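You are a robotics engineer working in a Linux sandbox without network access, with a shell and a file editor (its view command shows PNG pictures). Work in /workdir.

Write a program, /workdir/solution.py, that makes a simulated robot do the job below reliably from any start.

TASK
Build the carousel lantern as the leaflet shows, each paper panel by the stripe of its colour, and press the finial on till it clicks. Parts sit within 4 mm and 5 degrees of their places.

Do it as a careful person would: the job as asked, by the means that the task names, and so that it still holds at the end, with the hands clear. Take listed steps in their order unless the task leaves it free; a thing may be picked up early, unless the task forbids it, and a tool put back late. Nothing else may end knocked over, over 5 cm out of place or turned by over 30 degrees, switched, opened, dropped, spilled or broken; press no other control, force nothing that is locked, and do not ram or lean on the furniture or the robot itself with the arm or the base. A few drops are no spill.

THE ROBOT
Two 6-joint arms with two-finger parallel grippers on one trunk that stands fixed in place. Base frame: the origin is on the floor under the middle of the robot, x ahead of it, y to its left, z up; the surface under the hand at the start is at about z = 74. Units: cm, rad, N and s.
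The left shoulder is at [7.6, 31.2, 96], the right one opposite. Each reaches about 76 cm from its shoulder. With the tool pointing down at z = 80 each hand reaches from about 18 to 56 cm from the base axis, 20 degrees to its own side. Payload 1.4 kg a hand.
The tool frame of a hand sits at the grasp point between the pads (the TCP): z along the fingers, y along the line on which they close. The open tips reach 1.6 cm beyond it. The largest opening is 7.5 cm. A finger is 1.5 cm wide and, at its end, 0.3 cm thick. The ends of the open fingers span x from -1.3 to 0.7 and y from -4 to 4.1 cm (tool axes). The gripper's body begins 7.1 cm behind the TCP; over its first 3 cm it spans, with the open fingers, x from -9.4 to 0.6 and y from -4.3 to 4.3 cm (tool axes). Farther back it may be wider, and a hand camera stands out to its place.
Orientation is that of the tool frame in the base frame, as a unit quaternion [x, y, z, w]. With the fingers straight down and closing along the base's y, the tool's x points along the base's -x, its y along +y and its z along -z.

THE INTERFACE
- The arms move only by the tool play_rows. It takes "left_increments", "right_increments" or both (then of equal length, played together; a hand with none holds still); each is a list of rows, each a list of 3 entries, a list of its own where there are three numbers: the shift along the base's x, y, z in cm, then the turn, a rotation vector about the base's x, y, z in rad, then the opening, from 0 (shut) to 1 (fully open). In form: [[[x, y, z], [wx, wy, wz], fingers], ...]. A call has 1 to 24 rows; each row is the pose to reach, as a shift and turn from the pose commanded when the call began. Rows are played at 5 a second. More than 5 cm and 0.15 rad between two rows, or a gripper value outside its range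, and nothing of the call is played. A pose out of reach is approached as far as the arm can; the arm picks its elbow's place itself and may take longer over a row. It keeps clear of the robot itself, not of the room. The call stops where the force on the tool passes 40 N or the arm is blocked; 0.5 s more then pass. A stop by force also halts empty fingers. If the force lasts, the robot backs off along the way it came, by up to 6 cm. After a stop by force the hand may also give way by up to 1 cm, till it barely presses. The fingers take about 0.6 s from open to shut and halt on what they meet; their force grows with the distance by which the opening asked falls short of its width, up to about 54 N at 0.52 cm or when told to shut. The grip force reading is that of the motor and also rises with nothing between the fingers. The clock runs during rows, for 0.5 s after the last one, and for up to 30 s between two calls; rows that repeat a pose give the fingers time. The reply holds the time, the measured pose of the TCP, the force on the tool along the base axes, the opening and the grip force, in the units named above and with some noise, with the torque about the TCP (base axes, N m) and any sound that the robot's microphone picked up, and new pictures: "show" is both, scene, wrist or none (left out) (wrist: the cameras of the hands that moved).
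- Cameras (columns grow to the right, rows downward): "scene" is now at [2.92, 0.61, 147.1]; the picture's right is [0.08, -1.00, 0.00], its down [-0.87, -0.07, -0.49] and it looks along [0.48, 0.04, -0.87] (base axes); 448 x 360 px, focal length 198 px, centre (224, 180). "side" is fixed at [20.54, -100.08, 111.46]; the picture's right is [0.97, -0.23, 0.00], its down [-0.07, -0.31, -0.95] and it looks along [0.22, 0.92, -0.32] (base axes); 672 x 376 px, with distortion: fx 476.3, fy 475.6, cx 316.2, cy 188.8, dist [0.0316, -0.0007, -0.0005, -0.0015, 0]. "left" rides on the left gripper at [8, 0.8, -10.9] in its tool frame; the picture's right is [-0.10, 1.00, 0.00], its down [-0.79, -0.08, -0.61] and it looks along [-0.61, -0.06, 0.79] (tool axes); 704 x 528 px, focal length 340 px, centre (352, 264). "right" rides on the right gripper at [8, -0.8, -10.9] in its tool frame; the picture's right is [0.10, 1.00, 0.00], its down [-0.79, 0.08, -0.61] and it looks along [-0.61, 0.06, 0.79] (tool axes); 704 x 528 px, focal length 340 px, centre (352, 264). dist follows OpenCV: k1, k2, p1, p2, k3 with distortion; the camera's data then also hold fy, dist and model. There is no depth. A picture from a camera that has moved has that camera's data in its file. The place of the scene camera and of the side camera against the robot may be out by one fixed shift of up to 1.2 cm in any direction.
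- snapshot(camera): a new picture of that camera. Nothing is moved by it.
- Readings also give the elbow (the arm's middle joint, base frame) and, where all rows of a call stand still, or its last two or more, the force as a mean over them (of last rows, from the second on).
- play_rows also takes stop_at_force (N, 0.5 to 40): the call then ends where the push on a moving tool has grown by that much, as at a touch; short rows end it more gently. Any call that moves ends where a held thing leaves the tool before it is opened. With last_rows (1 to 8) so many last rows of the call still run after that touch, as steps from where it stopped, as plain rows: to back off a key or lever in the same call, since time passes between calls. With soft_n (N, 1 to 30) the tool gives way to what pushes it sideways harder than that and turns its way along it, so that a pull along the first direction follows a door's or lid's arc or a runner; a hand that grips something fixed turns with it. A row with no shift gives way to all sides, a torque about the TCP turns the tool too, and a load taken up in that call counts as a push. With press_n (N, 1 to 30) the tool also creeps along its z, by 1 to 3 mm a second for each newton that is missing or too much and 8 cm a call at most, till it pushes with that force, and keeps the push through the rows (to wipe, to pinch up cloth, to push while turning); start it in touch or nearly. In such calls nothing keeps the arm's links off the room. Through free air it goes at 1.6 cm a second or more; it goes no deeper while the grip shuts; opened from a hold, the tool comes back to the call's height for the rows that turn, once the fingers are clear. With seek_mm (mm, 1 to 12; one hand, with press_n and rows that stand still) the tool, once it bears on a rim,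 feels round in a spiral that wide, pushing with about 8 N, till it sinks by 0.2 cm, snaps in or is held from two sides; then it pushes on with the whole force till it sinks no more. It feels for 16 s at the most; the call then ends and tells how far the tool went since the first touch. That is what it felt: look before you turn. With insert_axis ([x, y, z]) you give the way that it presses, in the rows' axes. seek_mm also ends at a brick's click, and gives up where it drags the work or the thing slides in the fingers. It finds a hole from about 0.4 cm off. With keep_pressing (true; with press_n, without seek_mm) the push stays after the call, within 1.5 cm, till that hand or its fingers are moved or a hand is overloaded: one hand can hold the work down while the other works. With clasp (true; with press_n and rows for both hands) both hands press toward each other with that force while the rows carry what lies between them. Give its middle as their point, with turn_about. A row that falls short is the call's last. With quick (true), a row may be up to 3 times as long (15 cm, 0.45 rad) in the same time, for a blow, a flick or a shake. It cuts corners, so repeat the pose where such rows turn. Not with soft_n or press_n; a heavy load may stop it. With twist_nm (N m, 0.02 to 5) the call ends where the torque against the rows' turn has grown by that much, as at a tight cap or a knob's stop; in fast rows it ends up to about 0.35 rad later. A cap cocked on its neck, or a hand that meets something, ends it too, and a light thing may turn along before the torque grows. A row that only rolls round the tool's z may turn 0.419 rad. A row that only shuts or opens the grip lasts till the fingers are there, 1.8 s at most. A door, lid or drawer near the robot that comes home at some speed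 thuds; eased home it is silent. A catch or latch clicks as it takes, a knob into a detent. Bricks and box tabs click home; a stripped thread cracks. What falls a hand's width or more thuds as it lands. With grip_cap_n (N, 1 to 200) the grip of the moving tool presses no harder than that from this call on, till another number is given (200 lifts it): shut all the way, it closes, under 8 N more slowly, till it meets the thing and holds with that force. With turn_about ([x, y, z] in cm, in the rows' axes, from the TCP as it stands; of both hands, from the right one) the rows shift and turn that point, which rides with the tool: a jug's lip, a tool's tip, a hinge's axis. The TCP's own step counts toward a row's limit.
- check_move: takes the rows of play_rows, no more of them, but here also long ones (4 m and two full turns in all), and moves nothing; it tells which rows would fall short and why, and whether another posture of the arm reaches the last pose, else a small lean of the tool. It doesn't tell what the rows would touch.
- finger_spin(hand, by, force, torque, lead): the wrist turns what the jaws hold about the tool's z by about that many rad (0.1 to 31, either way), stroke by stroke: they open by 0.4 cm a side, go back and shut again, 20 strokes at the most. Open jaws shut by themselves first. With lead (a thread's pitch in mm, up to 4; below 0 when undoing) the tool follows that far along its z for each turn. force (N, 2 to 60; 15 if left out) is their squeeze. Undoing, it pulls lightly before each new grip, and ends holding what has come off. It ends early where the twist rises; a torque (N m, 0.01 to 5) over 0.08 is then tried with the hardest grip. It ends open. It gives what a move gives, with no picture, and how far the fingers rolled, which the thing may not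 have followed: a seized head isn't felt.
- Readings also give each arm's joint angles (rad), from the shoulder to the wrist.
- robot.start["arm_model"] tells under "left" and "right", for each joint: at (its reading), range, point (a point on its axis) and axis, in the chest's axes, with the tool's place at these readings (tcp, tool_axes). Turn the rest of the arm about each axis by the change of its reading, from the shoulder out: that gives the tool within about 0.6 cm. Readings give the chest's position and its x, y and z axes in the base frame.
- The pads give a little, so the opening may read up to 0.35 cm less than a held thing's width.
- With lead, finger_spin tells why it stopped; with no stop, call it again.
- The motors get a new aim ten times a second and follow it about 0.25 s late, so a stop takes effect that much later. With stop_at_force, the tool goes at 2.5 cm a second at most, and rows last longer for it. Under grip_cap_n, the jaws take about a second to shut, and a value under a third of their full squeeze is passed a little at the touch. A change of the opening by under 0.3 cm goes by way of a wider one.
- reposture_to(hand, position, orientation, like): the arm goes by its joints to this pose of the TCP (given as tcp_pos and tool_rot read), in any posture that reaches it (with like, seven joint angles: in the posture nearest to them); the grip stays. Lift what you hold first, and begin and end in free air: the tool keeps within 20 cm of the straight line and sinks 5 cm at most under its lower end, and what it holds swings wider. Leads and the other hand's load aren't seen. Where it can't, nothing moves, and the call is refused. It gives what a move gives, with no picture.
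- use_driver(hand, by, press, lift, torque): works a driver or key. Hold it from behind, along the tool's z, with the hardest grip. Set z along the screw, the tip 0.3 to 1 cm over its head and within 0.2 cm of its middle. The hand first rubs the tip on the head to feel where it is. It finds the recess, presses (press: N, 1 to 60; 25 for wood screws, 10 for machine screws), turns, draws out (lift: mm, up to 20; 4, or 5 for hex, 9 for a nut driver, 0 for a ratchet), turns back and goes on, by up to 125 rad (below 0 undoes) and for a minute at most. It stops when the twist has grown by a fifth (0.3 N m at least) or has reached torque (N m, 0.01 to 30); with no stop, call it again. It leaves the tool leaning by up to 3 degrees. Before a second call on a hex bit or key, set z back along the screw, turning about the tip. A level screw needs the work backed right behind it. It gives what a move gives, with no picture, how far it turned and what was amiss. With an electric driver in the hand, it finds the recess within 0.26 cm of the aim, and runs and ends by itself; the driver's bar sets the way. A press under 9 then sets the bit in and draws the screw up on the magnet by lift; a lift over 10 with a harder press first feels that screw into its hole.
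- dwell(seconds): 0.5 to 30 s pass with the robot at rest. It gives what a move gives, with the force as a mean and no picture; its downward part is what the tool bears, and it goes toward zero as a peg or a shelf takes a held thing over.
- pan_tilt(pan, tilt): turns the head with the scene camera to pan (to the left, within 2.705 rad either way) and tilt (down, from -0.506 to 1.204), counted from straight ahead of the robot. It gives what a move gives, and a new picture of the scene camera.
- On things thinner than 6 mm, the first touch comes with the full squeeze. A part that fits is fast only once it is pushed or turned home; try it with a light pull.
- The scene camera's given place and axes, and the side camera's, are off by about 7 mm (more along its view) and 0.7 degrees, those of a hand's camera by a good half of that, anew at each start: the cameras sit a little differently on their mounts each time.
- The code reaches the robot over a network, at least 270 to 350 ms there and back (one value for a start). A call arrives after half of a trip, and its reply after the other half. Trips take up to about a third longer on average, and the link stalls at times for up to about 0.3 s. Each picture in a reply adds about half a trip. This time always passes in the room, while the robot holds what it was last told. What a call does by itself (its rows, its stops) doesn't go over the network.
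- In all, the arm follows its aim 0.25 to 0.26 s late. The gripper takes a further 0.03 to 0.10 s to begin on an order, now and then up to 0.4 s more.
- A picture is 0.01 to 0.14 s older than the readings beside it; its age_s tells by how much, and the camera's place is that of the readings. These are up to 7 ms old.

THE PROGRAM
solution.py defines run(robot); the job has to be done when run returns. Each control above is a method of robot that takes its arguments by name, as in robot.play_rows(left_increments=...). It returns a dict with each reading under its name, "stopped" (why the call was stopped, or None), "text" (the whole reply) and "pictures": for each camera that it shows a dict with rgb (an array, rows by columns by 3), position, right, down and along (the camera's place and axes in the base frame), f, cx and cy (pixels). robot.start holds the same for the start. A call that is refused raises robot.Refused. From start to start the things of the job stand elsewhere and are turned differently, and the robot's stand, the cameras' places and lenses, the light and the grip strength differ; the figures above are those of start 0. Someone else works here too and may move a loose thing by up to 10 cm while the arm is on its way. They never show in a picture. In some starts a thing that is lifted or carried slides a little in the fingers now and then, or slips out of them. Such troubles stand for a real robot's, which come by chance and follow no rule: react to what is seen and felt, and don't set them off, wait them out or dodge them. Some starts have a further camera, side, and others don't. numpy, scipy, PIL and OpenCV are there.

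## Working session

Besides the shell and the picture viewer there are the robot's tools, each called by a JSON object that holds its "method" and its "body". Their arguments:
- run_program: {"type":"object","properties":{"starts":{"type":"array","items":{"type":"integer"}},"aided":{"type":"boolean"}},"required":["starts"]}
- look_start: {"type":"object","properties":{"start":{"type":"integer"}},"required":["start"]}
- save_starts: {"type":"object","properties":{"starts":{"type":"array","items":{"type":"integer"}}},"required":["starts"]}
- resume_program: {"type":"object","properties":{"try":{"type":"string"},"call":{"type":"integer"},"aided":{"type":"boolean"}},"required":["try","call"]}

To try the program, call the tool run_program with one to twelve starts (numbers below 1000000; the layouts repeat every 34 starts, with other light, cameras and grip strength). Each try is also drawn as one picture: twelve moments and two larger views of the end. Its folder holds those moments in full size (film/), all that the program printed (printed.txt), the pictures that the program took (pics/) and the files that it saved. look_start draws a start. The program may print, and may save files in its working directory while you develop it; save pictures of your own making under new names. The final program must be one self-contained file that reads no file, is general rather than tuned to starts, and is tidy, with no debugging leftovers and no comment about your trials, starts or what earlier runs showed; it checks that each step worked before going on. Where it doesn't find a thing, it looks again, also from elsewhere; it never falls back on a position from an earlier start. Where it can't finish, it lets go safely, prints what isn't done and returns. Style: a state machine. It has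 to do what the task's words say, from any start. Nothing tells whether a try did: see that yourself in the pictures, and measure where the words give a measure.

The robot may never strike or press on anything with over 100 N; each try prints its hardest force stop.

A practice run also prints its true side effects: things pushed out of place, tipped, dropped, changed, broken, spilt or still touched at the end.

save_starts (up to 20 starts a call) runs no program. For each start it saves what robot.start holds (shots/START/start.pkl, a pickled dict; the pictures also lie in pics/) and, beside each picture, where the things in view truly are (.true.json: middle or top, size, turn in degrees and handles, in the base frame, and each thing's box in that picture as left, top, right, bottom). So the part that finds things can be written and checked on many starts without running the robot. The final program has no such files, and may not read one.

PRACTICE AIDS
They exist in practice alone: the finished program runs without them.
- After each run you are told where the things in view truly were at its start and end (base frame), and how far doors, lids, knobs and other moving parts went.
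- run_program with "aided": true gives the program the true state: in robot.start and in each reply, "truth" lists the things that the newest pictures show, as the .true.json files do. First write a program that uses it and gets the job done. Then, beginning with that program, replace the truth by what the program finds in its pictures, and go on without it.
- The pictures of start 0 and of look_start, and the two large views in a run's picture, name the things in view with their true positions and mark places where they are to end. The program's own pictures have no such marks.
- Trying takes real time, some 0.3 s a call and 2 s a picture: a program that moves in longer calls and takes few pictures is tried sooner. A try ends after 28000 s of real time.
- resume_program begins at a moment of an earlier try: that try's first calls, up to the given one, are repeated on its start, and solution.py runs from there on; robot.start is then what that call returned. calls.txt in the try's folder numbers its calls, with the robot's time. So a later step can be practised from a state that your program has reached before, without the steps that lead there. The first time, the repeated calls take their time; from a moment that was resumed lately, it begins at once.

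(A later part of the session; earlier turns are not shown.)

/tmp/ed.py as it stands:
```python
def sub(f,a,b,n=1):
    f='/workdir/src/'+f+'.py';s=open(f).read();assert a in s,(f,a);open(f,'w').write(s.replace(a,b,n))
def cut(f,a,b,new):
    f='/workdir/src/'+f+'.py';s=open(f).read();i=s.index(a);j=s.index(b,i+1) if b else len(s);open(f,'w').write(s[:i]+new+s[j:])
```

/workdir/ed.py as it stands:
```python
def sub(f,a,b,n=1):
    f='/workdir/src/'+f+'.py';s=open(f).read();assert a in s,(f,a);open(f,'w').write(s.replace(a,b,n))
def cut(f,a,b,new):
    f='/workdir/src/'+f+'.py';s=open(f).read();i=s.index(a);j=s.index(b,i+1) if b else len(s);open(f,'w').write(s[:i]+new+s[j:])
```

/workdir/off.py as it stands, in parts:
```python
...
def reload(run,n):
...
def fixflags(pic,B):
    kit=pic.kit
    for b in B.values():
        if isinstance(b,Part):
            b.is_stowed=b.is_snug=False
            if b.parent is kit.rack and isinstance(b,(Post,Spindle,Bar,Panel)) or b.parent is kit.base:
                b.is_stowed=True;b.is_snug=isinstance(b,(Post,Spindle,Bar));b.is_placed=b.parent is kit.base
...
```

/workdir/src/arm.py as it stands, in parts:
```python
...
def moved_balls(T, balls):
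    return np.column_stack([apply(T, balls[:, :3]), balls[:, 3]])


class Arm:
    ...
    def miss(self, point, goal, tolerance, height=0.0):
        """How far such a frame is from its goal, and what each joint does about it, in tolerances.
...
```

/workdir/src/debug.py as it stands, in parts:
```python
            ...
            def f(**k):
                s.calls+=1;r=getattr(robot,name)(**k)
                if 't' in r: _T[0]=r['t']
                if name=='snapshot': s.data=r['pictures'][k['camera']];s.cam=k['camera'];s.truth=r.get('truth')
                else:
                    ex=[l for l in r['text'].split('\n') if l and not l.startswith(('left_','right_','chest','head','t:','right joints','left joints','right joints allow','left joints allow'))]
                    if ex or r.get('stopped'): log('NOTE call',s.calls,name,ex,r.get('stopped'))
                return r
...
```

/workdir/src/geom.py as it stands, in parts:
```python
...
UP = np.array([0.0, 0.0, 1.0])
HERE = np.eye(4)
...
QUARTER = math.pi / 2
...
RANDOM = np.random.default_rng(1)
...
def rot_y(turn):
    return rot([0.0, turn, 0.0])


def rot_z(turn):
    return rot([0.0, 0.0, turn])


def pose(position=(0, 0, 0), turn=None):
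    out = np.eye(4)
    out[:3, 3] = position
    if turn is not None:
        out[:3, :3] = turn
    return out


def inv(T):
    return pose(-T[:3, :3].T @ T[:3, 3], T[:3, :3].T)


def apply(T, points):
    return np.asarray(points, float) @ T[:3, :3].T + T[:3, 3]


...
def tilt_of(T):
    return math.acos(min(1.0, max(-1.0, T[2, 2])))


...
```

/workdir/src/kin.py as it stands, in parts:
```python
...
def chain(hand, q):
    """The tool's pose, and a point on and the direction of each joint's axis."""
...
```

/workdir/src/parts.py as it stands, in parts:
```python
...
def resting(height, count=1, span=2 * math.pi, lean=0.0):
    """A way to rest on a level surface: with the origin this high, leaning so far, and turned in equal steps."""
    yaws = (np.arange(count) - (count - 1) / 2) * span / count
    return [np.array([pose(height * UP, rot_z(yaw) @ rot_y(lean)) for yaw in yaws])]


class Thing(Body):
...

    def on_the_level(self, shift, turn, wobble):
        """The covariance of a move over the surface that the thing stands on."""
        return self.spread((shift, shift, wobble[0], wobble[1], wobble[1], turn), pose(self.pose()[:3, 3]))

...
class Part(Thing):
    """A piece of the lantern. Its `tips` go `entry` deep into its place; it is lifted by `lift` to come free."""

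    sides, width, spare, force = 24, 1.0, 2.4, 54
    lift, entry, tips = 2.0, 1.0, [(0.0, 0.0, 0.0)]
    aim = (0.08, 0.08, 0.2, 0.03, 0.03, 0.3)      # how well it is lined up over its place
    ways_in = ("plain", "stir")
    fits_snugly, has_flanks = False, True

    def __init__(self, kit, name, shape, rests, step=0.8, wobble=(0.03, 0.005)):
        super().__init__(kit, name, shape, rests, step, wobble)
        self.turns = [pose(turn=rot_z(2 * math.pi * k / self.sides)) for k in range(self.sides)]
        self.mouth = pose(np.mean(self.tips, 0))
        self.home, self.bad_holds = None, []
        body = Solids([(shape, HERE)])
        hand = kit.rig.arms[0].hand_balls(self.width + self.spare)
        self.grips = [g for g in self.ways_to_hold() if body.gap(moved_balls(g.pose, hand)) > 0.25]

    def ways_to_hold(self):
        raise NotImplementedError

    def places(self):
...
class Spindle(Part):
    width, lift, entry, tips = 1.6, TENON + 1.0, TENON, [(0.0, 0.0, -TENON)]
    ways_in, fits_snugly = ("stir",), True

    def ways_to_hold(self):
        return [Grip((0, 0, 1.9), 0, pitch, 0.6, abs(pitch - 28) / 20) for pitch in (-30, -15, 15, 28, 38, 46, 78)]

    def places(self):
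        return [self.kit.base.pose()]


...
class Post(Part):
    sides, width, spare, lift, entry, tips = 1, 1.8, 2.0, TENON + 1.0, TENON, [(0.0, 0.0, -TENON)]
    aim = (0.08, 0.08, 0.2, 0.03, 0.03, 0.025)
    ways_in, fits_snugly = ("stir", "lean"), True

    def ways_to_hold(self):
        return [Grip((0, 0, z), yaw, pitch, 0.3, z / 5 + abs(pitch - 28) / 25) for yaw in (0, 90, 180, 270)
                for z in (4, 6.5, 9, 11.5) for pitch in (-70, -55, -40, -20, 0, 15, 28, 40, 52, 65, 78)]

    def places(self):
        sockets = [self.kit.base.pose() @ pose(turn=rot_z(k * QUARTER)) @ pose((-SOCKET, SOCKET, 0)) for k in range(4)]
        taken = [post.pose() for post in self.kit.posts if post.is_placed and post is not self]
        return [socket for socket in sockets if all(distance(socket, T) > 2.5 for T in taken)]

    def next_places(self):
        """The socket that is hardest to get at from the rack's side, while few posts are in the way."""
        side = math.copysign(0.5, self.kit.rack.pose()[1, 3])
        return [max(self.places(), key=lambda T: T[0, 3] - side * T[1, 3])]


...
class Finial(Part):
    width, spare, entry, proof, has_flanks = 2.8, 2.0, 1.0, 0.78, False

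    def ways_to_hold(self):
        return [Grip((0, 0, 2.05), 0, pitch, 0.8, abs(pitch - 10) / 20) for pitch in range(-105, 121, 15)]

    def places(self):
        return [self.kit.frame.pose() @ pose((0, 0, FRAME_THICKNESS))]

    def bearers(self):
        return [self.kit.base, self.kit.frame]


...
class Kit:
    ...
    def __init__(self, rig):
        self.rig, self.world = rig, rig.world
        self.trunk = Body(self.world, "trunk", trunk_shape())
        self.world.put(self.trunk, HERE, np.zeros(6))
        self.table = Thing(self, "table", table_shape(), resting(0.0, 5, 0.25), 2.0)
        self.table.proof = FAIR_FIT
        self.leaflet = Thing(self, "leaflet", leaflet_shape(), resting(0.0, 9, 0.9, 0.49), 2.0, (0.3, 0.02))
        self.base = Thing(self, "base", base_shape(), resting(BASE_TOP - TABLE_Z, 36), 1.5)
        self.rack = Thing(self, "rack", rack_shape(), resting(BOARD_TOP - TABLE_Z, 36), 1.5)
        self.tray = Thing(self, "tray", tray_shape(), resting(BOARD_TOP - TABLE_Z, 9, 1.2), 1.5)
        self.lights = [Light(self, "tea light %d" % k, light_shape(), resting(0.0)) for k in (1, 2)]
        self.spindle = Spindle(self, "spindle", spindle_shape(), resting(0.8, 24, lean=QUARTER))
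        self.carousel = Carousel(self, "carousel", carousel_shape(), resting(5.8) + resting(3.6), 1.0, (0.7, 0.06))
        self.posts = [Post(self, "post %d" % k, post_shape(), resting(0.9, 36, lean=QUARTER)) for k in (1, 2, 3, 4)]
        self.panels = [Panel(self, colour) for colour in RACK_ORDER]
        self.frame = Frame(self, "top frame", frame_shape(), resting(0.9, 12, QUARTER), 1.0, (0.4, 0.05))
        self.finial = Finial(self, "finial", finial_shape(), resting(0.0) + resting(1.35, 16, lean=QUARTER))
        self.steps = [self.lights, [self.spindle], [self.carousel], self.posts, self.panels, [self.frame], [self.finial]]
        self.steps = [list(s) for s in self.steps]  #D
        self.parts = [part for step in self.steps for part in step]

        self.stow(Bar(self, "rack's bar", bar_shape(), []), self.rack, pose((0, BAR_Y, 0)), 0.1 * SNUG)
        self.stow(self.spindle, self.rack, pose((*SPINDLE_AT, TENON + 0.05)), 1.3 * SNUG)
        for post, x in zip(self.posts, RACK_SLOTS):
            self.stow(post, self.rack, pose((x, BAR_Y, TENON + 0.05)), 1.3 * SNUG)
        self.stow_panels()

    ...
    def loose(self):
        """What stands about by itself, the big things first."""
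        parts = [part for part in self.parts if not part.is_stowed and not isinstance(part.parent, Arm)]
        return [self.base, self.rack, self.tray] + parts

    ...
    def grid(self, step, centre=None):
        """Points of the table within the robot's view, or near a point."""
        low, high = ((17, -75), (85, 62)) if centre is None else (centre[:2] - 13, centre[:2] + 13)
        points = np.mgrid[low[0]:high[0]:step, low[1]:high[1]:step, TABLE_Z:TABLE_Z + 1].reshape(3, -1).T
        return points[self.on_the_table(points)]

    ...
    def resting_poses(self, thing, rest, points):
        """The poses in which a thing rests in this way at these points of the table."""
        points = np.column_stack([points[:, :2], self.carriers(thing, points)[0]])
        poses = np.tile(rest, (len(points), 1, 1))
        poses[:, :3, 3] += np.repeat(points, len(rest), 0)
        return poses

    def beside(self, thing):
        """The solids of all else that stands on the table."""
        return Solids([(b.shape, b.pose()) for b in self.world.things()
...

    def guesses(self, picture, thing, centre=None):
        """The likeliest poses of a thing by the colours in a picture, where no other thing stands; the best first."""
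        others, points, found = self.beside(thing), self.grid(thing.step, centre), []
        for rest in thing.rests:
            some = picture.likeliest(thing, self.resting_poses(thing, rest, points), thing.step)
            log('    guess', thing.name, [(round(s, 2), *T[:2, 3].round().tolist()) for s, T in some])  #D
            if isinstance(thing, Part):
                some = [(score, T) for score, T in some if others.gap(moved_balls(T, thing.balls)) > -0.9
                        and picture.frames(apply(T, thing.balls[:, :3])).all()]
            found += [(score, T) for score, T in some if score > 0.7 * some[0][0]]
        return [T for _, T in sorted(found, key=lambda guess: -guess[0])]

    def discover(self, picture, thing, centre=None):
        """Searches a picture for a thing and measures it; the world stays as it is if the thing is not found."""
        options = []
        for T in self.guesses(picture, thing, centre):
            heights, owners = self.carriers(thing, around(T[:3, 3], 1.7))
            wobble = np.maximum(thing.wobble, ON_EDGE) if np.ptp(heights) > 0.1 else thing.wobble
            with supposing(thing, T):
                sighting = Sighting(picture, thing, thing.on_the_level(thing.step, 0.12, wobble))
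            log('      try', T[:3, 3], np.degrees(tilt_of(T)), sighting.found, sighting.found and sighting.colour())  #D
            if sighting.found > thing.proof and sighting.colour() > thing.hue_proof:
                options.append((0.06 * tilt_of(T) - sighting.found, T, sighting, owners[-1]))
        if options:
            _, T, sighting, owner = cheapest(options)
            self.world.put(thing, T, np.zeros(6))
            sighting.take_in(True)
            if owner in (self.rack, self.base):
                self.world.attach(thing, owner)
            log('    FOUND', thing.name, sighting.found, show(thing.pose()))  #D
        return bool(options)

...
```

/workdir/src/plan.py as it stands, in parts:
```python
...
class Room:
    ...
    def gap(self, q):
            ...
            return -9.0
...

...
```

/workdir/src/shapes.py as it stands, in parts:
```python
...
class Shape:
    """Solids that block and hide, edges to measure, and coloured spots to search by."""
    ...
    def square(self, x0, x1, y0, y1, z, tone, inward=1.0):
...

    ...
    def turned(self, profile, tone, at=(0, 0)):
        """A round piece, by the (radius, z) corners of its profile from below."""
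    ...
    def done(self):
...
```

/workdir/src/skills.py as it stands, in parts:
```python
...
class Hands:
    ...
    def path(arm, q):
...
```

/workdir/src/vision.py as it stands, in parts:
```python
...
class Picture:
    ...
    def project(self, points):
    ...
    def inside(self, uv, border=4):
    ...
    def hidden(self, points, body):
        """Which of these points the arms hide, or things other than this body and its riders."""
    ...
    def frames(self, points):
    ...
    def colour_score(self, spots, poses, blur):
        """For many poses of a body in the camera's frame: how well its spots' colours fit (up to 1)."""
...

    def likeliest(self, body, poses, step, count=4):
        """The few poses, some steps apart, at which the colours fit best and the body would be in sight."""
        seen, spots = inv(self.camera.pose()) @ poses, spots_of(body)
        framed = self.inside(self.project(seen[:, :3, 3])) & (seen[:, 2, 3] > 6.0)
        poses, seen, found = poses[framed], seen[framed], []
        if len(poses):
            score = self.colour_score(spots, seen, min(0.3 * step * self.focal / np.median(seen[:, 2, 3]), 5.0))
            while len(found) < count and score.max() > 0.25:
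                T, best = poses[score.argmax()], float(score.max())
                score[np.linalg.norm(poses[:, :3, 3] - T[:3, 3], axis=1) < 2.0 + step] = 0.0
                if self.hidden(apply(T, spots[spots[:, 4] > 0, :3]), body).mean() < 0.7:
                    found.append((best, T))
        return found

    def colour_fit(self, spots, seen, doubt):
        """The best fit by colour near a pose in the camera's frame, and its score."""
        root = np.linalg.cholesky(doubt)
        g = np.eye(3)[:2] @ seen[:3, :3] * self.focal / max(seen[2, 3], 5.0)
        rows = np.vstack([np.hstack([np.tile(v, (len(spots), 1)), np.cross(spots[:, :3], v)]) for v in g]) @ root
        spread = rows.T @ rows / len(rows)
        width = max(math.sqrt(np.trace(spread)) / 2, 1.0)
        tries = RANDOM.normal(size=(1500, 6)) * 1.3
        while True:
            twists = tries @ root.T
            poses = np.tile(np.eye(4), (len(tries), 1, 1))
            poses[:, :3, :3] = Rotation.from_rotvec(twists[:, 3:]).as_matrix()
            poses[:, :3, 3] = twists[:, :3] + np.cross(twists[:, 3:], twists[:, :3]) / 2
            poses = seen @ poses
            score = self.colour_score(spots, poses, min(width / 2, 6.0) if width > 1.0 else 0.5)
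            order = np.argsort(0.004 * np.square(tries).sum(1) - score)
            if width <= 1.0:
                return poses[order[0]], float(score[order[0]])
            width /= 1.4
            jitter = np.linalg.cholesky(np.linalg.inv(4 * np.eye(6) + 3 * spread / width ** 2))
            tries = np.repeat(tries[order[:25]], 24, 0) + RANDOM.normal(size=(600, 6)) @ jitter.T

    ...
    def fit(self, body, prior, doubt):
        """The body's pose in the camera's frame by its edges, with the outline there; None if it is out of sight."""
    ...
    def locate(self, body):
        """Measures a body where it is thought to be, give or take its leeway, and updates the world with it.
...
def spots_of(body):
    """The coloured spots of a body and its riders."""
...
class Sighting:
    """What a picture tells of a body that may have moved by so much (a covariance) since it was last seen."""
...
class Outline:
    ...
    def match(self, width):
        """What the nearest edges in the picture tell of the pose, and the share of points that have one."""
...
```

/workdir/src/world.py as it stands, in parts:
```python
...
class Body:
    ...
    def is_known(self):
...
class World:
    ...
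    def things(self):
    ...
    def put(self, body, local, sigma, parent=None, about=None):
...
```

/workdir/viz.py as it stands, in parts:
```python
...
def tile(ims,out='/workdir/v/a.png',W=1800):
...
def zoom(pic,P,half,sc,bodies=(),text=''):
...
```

View /workdir/v/a.png

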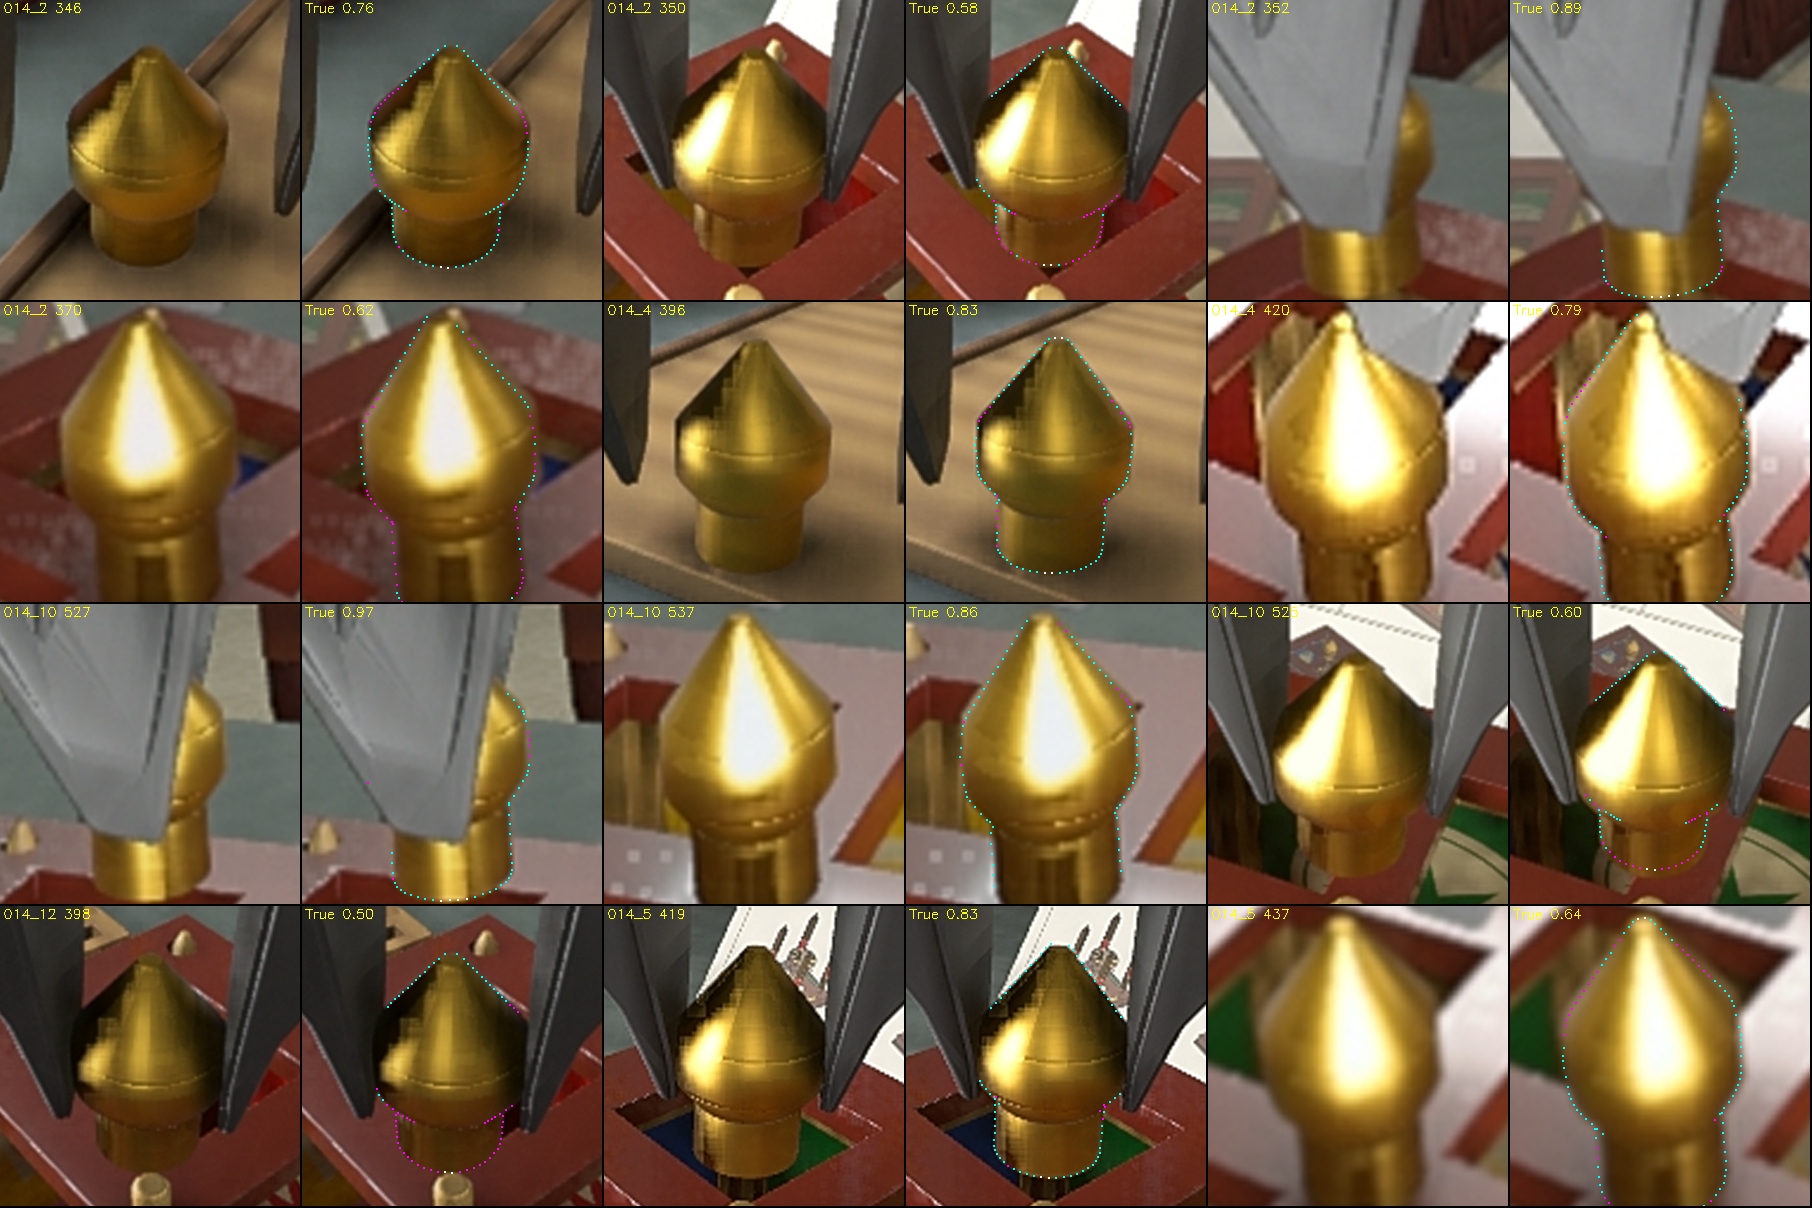

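```bash
cd /workdir; export OMP_NUM_THREADS=1 OPENBLAS_NUM_THREADS=1; cat > /tmp/e3.py <<'EOF'
exec(open('/workdir/ed.py').read())
cut('vision','    def likeliest(self','    def colour_fit','''    def likeliest(self, body, poses, step, is_possible, count=4):
        """The few possible poses, some steps apart, at which the colours fit best and the body would be in sight."""
        seen, spots = inv(self.camera.pose()) @ poses, spots_of(body)
        own = spots[spots[:, 4] > 0, :3]
        middles = seen[:, :3, :3] @ own.mean(0) + seen[:, :3, 3]
        framed = self.inside(self.project(middles)) & (middles[:, 2] > 6.0)
        if not framed.any():
            return []
        poses, middles, found = poses[framed], middles[framed], []
        score = self.colour_score(spots, seen[framed], min(0.3 * step * self.focal / np.median(middles[:, 2]), 5.0))
        for _ in range(40):
            k = score.argmax()
            if len(found) == count or score[k] < 0.25:
                break
            is_fit = is_possible(poses[k]) and self.hidden(apply(poses[k], own), body).mean() < 0.7
            found += [(float(score[k]), poses[k])] * bool(is_fit)
            score[np.linalg.norm(middles - middles[k], axis=1) < 2.0 + step] = 0.0
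        return found

''')
cut('parts','    def guesses(self','    def discover','''    def guesses(self, picture, thing, centre=None):
        """The likeliest poses of a thing by the colours in a picture, where no other thing stands; the best first."""
        others, points, found = self.beside(thing), self.grid(thing.step, centre), []

        def is_possible(T):
            balls = moved_balls(T, thing.balls)
            return not isinstance(thing, Part) or (others.gap(balls) > -0.9 and picture.frames(balls[:, :3]).all())

        for rest in thing.rests:
            some = picture.likeliest(thing, self.resting_poses(thing, rest, points), thing.step, is_possible)
            log('    guess', thing.name, [(round(s, 2), *T[:2, 3].round().tolist()) for s, T in some])  #D
            found += [(score, T) for score, T in some if score > 0.7 * some[0][0]]
        return [T for _, T in sorted(found, key=lambda guess: -guess[0])]

''')
sub('parts','''        for T in self.guesses(picture, thing, centre):
''','''        for T in itertools.chain(*map(thing.lookalikes, self.guesses(picture, thing, centre))):
''')
sub('parts','''    def on_the_level(self''','''    def lookalikes(self, T):
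        """The poses that colours alone do not tell from this one."""
        return [T]

    def on_the_level(self''')
sub('parts','''    fits_snugly, has_flanks = False, True
''','''    fits_snugly, has_flanks = False, True
    headings, rolls = 1, 1      # the ways to lie that have the same colours
''')
sub('parts','''    def ways_to_hold(self):
        raise NotImplementedError
''','''    def lookalikes(self, T):
        if tilt_of(T) < 1.0:
            return [T]
        middle = pose(apply(T, self.balls[:, :3].mean(0)))
        return [middle @ pose(turn=rot_z(2 * math.pi * k / self.headings)) @ inv(middle) @ T @ pose(turn=rot_z(n * QUARTER))
                for k in range(self.headings) for n in range(self.rolls)]

    def ways_to_hold(self):
        raise NotImplementedError
''')
sub('parts','''    ways_in, fits_snugly = ("stir",), True
''','''    ways_in, fits_snugly, headings = ("stir",), True, 2
''')
sub('parts','''    ways_in, fits_snugly = ("stir", "lean"), True
''','''    ways_in, fits_snugly, headings, rolls = ("stir", "stir", "lean"), True, 2, 4
''')
sub('parts','''    width, spare, entry, proof, has_flanks = 2.8, 2.0, 1.0, 0.78, False
''','''    width, spare, entry, proof, has_flanks, headings = 2.8, 2.0, 1.0, 0.78, False, 12
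''')
sub('parts','resting(1.35, 16, lean=QUARTER)','resting(1.4, 8, lean=QUARTER)')
EOF
python /tmp/e3.py
cat > t28.py <<'EOF'
exec(open('off.py').read())
log=lambda *a:None
ims=[]
for run,ns in [('014_18',range(2,12)),('014_23',range(2,12))]:
  for n in ns:
    pic,B=reload(run,n);fixflags(pic,B);f=B['finial'];f.local=None;f.parent=None
    for t in pic.kit.loose():
        if t.is_known(): pic.locate(t)
    t=time.time();G=pic.kit.guesses(pic,f);r=pic.kit.discover(pic,f)
    print(run,n,pic.camera.name,len(G),r,'%.1fs'%(time.time()-t),r and (apply(f.pose(),2*UP),f.pose()[:3,2]))
    if r:
        d=np.linalg.norm(apply(inv(pic.camera.pose()),f.pose()[:3,3]));half=int(340*3.5/d);ims.append(zoom(pic,apply(f.pose(),2*UP),half,100/half,[f],f'{run} {n}'))
tile(ims)
EOF
python t28.py
```

```text
014_18 2 left camera 5 False 1.3s False
014_18 3 left camera 3 False 0.7s False
014_18 4 left camera 0 False 0.3s False
014_18 5 right camera 0 False 0.4s False
014_18 6 right camera 0 False 0.3s False
014_18 7 right camera 2 False 0.5s False
014_18 8 left camera 0 False 0.3s False
014_18 9 scene camera 7 False 0.8s False
014_18 10 left camera 0 False 0.2s False
014_18 11 left camera 0 False 0.1s False
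014_23 2 left camera 2 False 0.9s False
014_23 3 left camera 2 False 0.8s False
014_23 4 left camera 2 True 1.2s (array([ 29.003, -13.16 ,  75.398]), array([ 0.161,  0.987, -0.   ]))
014_23 5 right camera 1 False 0.4s False
014_23 6 right camera 0 False 0.3s False
014_23 7 right camera 0 False 0.4s False
014_23 8 left camera 0 False 0.4s False
014_23 9 scene camera 4 False 0.9s False
014_23 10 left camera 0 False 0.2s False
014_23 11 right camera 2 False 1.0s False
```

```bash
cd /workdir; export OMP_NUM_THREADS=1 OPENBLAS_NUM_THREADS=1; python - <<'EOF'
import sys;sys.path.insert(0,'.');import tt
for s in range(34):
    T=tt.things(s)
    if s==0: print(T[0] if isinstance(T,list) else list(T.items())[0])
    break
EOF
cat > t29.py <<'EOF'
exec(open('off.py').read())
ims=[]
for run,n,P in [('014_18',2,(28.3,-25.6)),('014_18',3,(28.3,-25.6)),('014_18',7,(28.3,-25.6)),('014_18',9,(28.3,-25.6)),('014_23',2,(29.6,-13.1)),('014_23',3,(29.6,-13.1)),('014_23',4,(29.6,-13.1)),('014_23',5,(29.6,-13.1))]:
    pic,B=reload(run,n);fixflags(pic,B);f=B['finial'];f.local=None;f.parent=None
    log=lambda *a:None
    for t in pic.kit.loose():
        if t.is_known(): pic.locate(t)
    rec=[]
    log=lambda *a:rec.append(a)
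    r=pic.kit.discover(pic,f)
    print(run,n,[a[2] for a in rec if 'guess' in a[0]]);tr=sorted([a for a in rec if 'try' in a[0]],key=lambda a:-a[3])[:4]
    print('   ',[(a[1].round(1).tolist(),round(a[2]),round(a[3],2),round(a[4],2)) for a in tr])
    c=np.array([*P,75.4]);d=np.linalg.norm(apply(inv(pic.camera.pose()),c));half=int(pic.focal*4.5/d);ims.append(zoom(pic,c,half,200/half,[f] if r else [],f'{run} {n}'))
tile(ims,W=1650)
EOF
python t29.py
```

```text
{'name': 'lantern base', 'centre': [43.1, -11.4, 75.4], 'size': [20.0, 20.0, 2.8], 'yaw': -94.0, 'tilt': 0, 'foot_top_z': [74.0, 76.8], 'box': [271, 184, 384, 236]}
014_18 2 [[(0.57, 43.0, -32.0), (0.49, 29.0, -24.0), (0.43, 44.0, -27.0)], [(0.74, 43.0, -34.0), (0.53, 27.0, -25.0), (0.43, 46.0, -26.0)]]
    [([45.0, -32.4, 76.2], 90, 0.59, 0.54), ([44.3, -34.0, 76.2], 90, 0.53, 0.47), ([41.7, -31.9, 76.2], 90, 0.52, 0.5), ([43.4, -31.8, 74.8], 0, 0.51, 0.33)]
014_18 3 [[(0.42, 31.0, -21.0), (0.34, 29.0, -24.0)], [(0.54, 29.0, -25.0), (0.37, 28.0, -27.0), (0.3, 43.0, -33.0)]]
    [([31.3, -24.5, 75.4], 90, 0.73, 0.23), ([31.4, -23.6, 75.4], 90, 0.7, 0.22), ([31.0, -22.7, 75.4], 90, 0.61, 0.34), ([30.7, -25.2, 75.4], 90, 0.53, 0.26)]
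014_18 7 [[(0.46, 55.0, 36.0)], [(0.4, 56.0, 37.0)]]
    [([55.4, 36.2, 74.8], 0, 0.0, 0.0), ([56.2, 37.0, 76.2], 90, 0.0, 0.0), ([55.3, 37.1, 76.2], 90, 0.0, 0.0), ([54.5, 36.8, 76.2], 90, 0.0, 0.0)]
014_18 9 [[(0.52, 55.0, 28.0), (0.47, 30.0, -24.0), (0.4, 41.0, 29.0), (0.32, 47.0, 28.0)], [(0.46, 27.0, -25.0), (0.39, 44.0, 29.0), (0.37, 47.0, 30.0), (0.35, 47.0, 23.0)]]
    [([55.4, 28.2, 74.8], 0, 0.0, 0.0), ([29.8, -23.8, 74.0], 0, 0.0, 0.0), ([27.4, -25.4, 75.4], 90, 0.0, 0.0), ([27.9, -26.1, 75.4], 90, 0.0, 0.0)]
014_23 2 [[(0.66, 28.0, -13.0)], [(0.69, 27.0, -12.0)]]
    [([27.8, -15.1, 75.4], 90, 0.71, 0.57), ([27.0, -14.8, 75.4], 90, 0.55, 0.66), ([28.3, -11.7, 75.4], 90, 0.52, 0.45), ([27.4, -11.8, 75.4], 90, 0.5, 0.55)]
014_23 3 [[(0.67, 29.0, -13.0), (0.46, 42.0, -36.0)], [(0.75, 27.0, -13.0), (0.34, 28.0, -17.0)]]
    [([28.8, -14.5, 75.4], 90, 0.54, 0.49), ([30.1, -11.4, 75.4], 90, 0.47, 0.81), ([29.0, -12.6, 74.0], 0, 0.47, 0.66), ([27.6, -11.7, 75.4], 90, 0.39, 0.52)]
014_23 4 [[(0.67, 28.0, -13.0)], [(0.71, 28.0, -12.0)]]
    [([28.6, -15.1, 75.4], 90, 0.81, 0.53), ([29.9, -12.0, 75.4], 90, 0.39, 0.4), ([29.1, -11.7, 75.4], 90, 0.35, 0.49), ([29.5, -15.0, 75.4], 90, 0.33, 0.73)]
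014_23 5 [[(0.33, 50.0, 32.0)], []]
    [([49.8, 32.2, 74.8], 0, 0.0, 0.0)]
```

View /workdir/v/a.png

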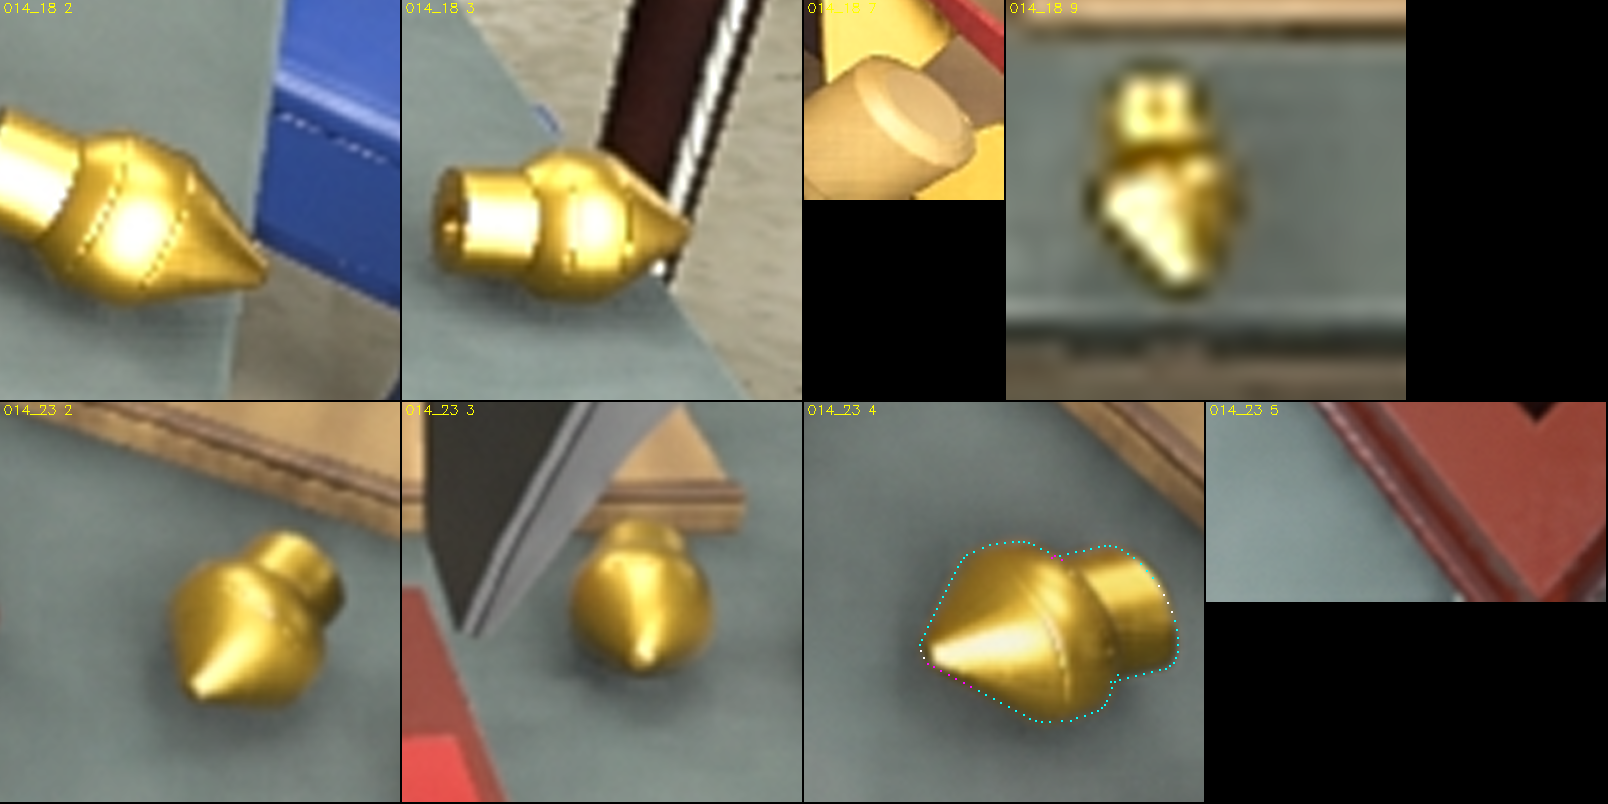

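```bash
cd /workdir; export OMP_NUM_THREADS=1 OPENBLAS_NUM_THREADS=1; python - <<'EOF'
import sys;sys.path.insert(0,'.');import tt
for s in (0,18,23): print([t for t in tt.things(s) if 'finial' in t['name']])
EOF
cat > t30.py <<'EOF'
exec(open('off.py').read())
log=lambda *a:None
from scipy.optimize import minimize
cases=[]
def lying(c,yaw): return pose((*c,75.4),rot_z(yaw)@rot_y(QUARTER))@pose((0,0,-2))
for run,n,P,yaw in [('014_18',2,(29.6,-25.0),math.pi),('014_18',3,(29.6,-25.0),math.pi),('014_23',2,(29,-13.1),1.41),('014_23',4,(29,-13.1),1.41),('014_4',396,None,0),('014_2',346,None,0),('014_10',537,None,0),('014_4',420,None,0),('014_5',437,None,0),('014_2',370,None,0)]:
    pic,B=reload(run,n);fixflags(pic,B);f=B['finial']
    if P:
        f.local=None;f.parent=None
        for t in pic.kit.loose():
            if t.is_known(): pic.locate(t)
        best=(0,None)
        for k in range(25):
            pic.world.put(f,lying(np.array(P)+RANDOM.normal(size=2)*.7,yaw+RANDOM.normal()*.15),np.zeros(6))
            s=Sighting(pic,f,f.on_the_level(.8,.15,(.1,.02)))
            if s.found>best[0]: best=(s.found,s.seen)
        f.local=pic.camera.pose()@best[1];print(run,n,best[0],apply(f.local,2*UP),f.local[:3,2])
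    else: pic.locate(f)
    cases.append((run,n,pic,f))
def shape(p):
    s=Shape();s.turned([(0,0),(p[0],0),(p[0],p[1]),(p[2],p[3]),(p[4],p[5]),(p[6],p[7]),(p[8],p[9]),(0,p[9])],'gold');return s.done()
p=np.array([1.0,1.1,1.36,1.6,1.4,2.05,1.34,2.45,.19,4.0])
def refit(p):
    tot=[];O=[]
    for run,n,pic,f in cases:
        sp=f.shape.spots;f.shape=shape(p);f.shape.spots=sp
        seen=inv(pic.camera.pose())@f.pose()
        seen,o=pic.fit(f,seen,np.diag(np.square([.1,.1,.1,.04,.04,.01])))
        tot.append(o.match(.7)[2]);f.local=(inv(f.parent.pose()) if f.parent else HERE)@pic.camera.pose()@seen
        o.match(1.6);O.append(o)
    return np.array(tot),O
t,O=refit(p);print(t)
R=[]
for o,(run,n,pic,f) in zip(O,cases):
    e=o.edges;k=o.sure>.7;sc=np.linalg.norm(o.rows[:,:3],axis=1)
    R+= [(z,r,-m/s) for z,r,m,s in zip(e[k,2],np.hypot(e[k,0],e[k,1]),o.miss[k],sc[k])]
R=np.array(R)
for lo in np.arange(-.1,4.1,.25):
    k=(R[:,0]>=lo)&(R[:,0]<lo+.25)
    if k.any(): print('%.2f r %.2f out %.3f  +-%.3f n %d'%(lo+.125,R[k,1].mean(),np.median(R[k,2]),R[k,2].std(),k.sum()))
ims=[]
for run,n,pic,f in cases[:8]:
    c=apply(f.pose(),2*UP);d=np.linalg.norm(apply(inv(pic.camera.pose()),c));half=int(pic.focal*3.2/d);ims.append(zoom(pic,c,half,220/half,[f],f'{run} {n}'))
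tile(ims,W=1800)
EOF
python t30.py
```

```text
[{'name': 'lotus finial', 'centre': [27.7, -20.6, 76.0], 'size': [2.8, 2.8, 4.0], 'yaw': 179.0, 'tilt': 0, 'foot_top_z': [74.0, 78.0], 'box': [244, 219, 261, 242]}]
[{'name': 'lotus finial', 'centre': [28.3, -25.6, 75.4], 'size': [2.8, 2.8, 4.0], 'yaw': 90.0, 'tilt': 90, 'foot_top_z': [73.4, 77.3], 'box': [347, 289, 363, 299]}]
[{'name': 'lotus finial', 'centre': [29.6, -13.1, 75.4], 'size': [2.8, 2.8, 4.0], 'yaw': -9.0, 'tilt': 90, 'foot_top_z': [73.4, 77.3], 'box': [288, 223, 303, 235]}]
014_18 2 0.6128688402408594 [ 29.233 -24.281  75.378] [-1.     0.028 -0.001]
014_18 3 0.7622938730659348 [ 29.1   -24.286  75.4  ] [-0.995 -0.1   -0.006]
014_23 2 0.7414434144708276 [ 28.457 -12.776  75.385] [ 0.14   0.99  -0.002]
014_23 4 0.855932457603778 [ 28.921 -13.047  75.386] [0.16  0.987 0.001]
[0.571 0.745 0.731 0.853 0.873 0.765 0.897 0.855 0.598 0.613]
0.02 r 1.00 out -0.003  +-0.047 n 149
0.28 r 1.00 out -0.010  +-0.038 n 21
0.53 r 1.00 out -0.022  +-0.051 n 13
0.78 r 1.00 out -0.010  +-0.025 n 20
1.02 r 1.00 out 0.015  +-0.063 n 8
1.27 r 1.09 out -0.002  +-0.084 n 33
1.52 r 1.33 out -0.004  +-0.045 n 98
1.77 r 1.37 out -0.004  +-0.033 n 34
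2.02 r 1.40 out -0.015  +-0.039 n 44
2.27 r 1.37 out 0.008  +-0.040 n 39
2.52 r 1.31 out -0.022  +-0.062 n 94
2.77 r 1.07 out -0.022  +-0.063 n 33
3.02 r 0.90 out -0.010  +-0.066 n 36
3.27 r 0.72 out 0.000  +-0.050 n 35
3.52 r 0.55 out 0.006  +-0.050 n 33
3.77 r 0.37 out -0.005  +-0.045 n 31
4.03 r 0.21 out -0.002  +-0.071 n 33
```

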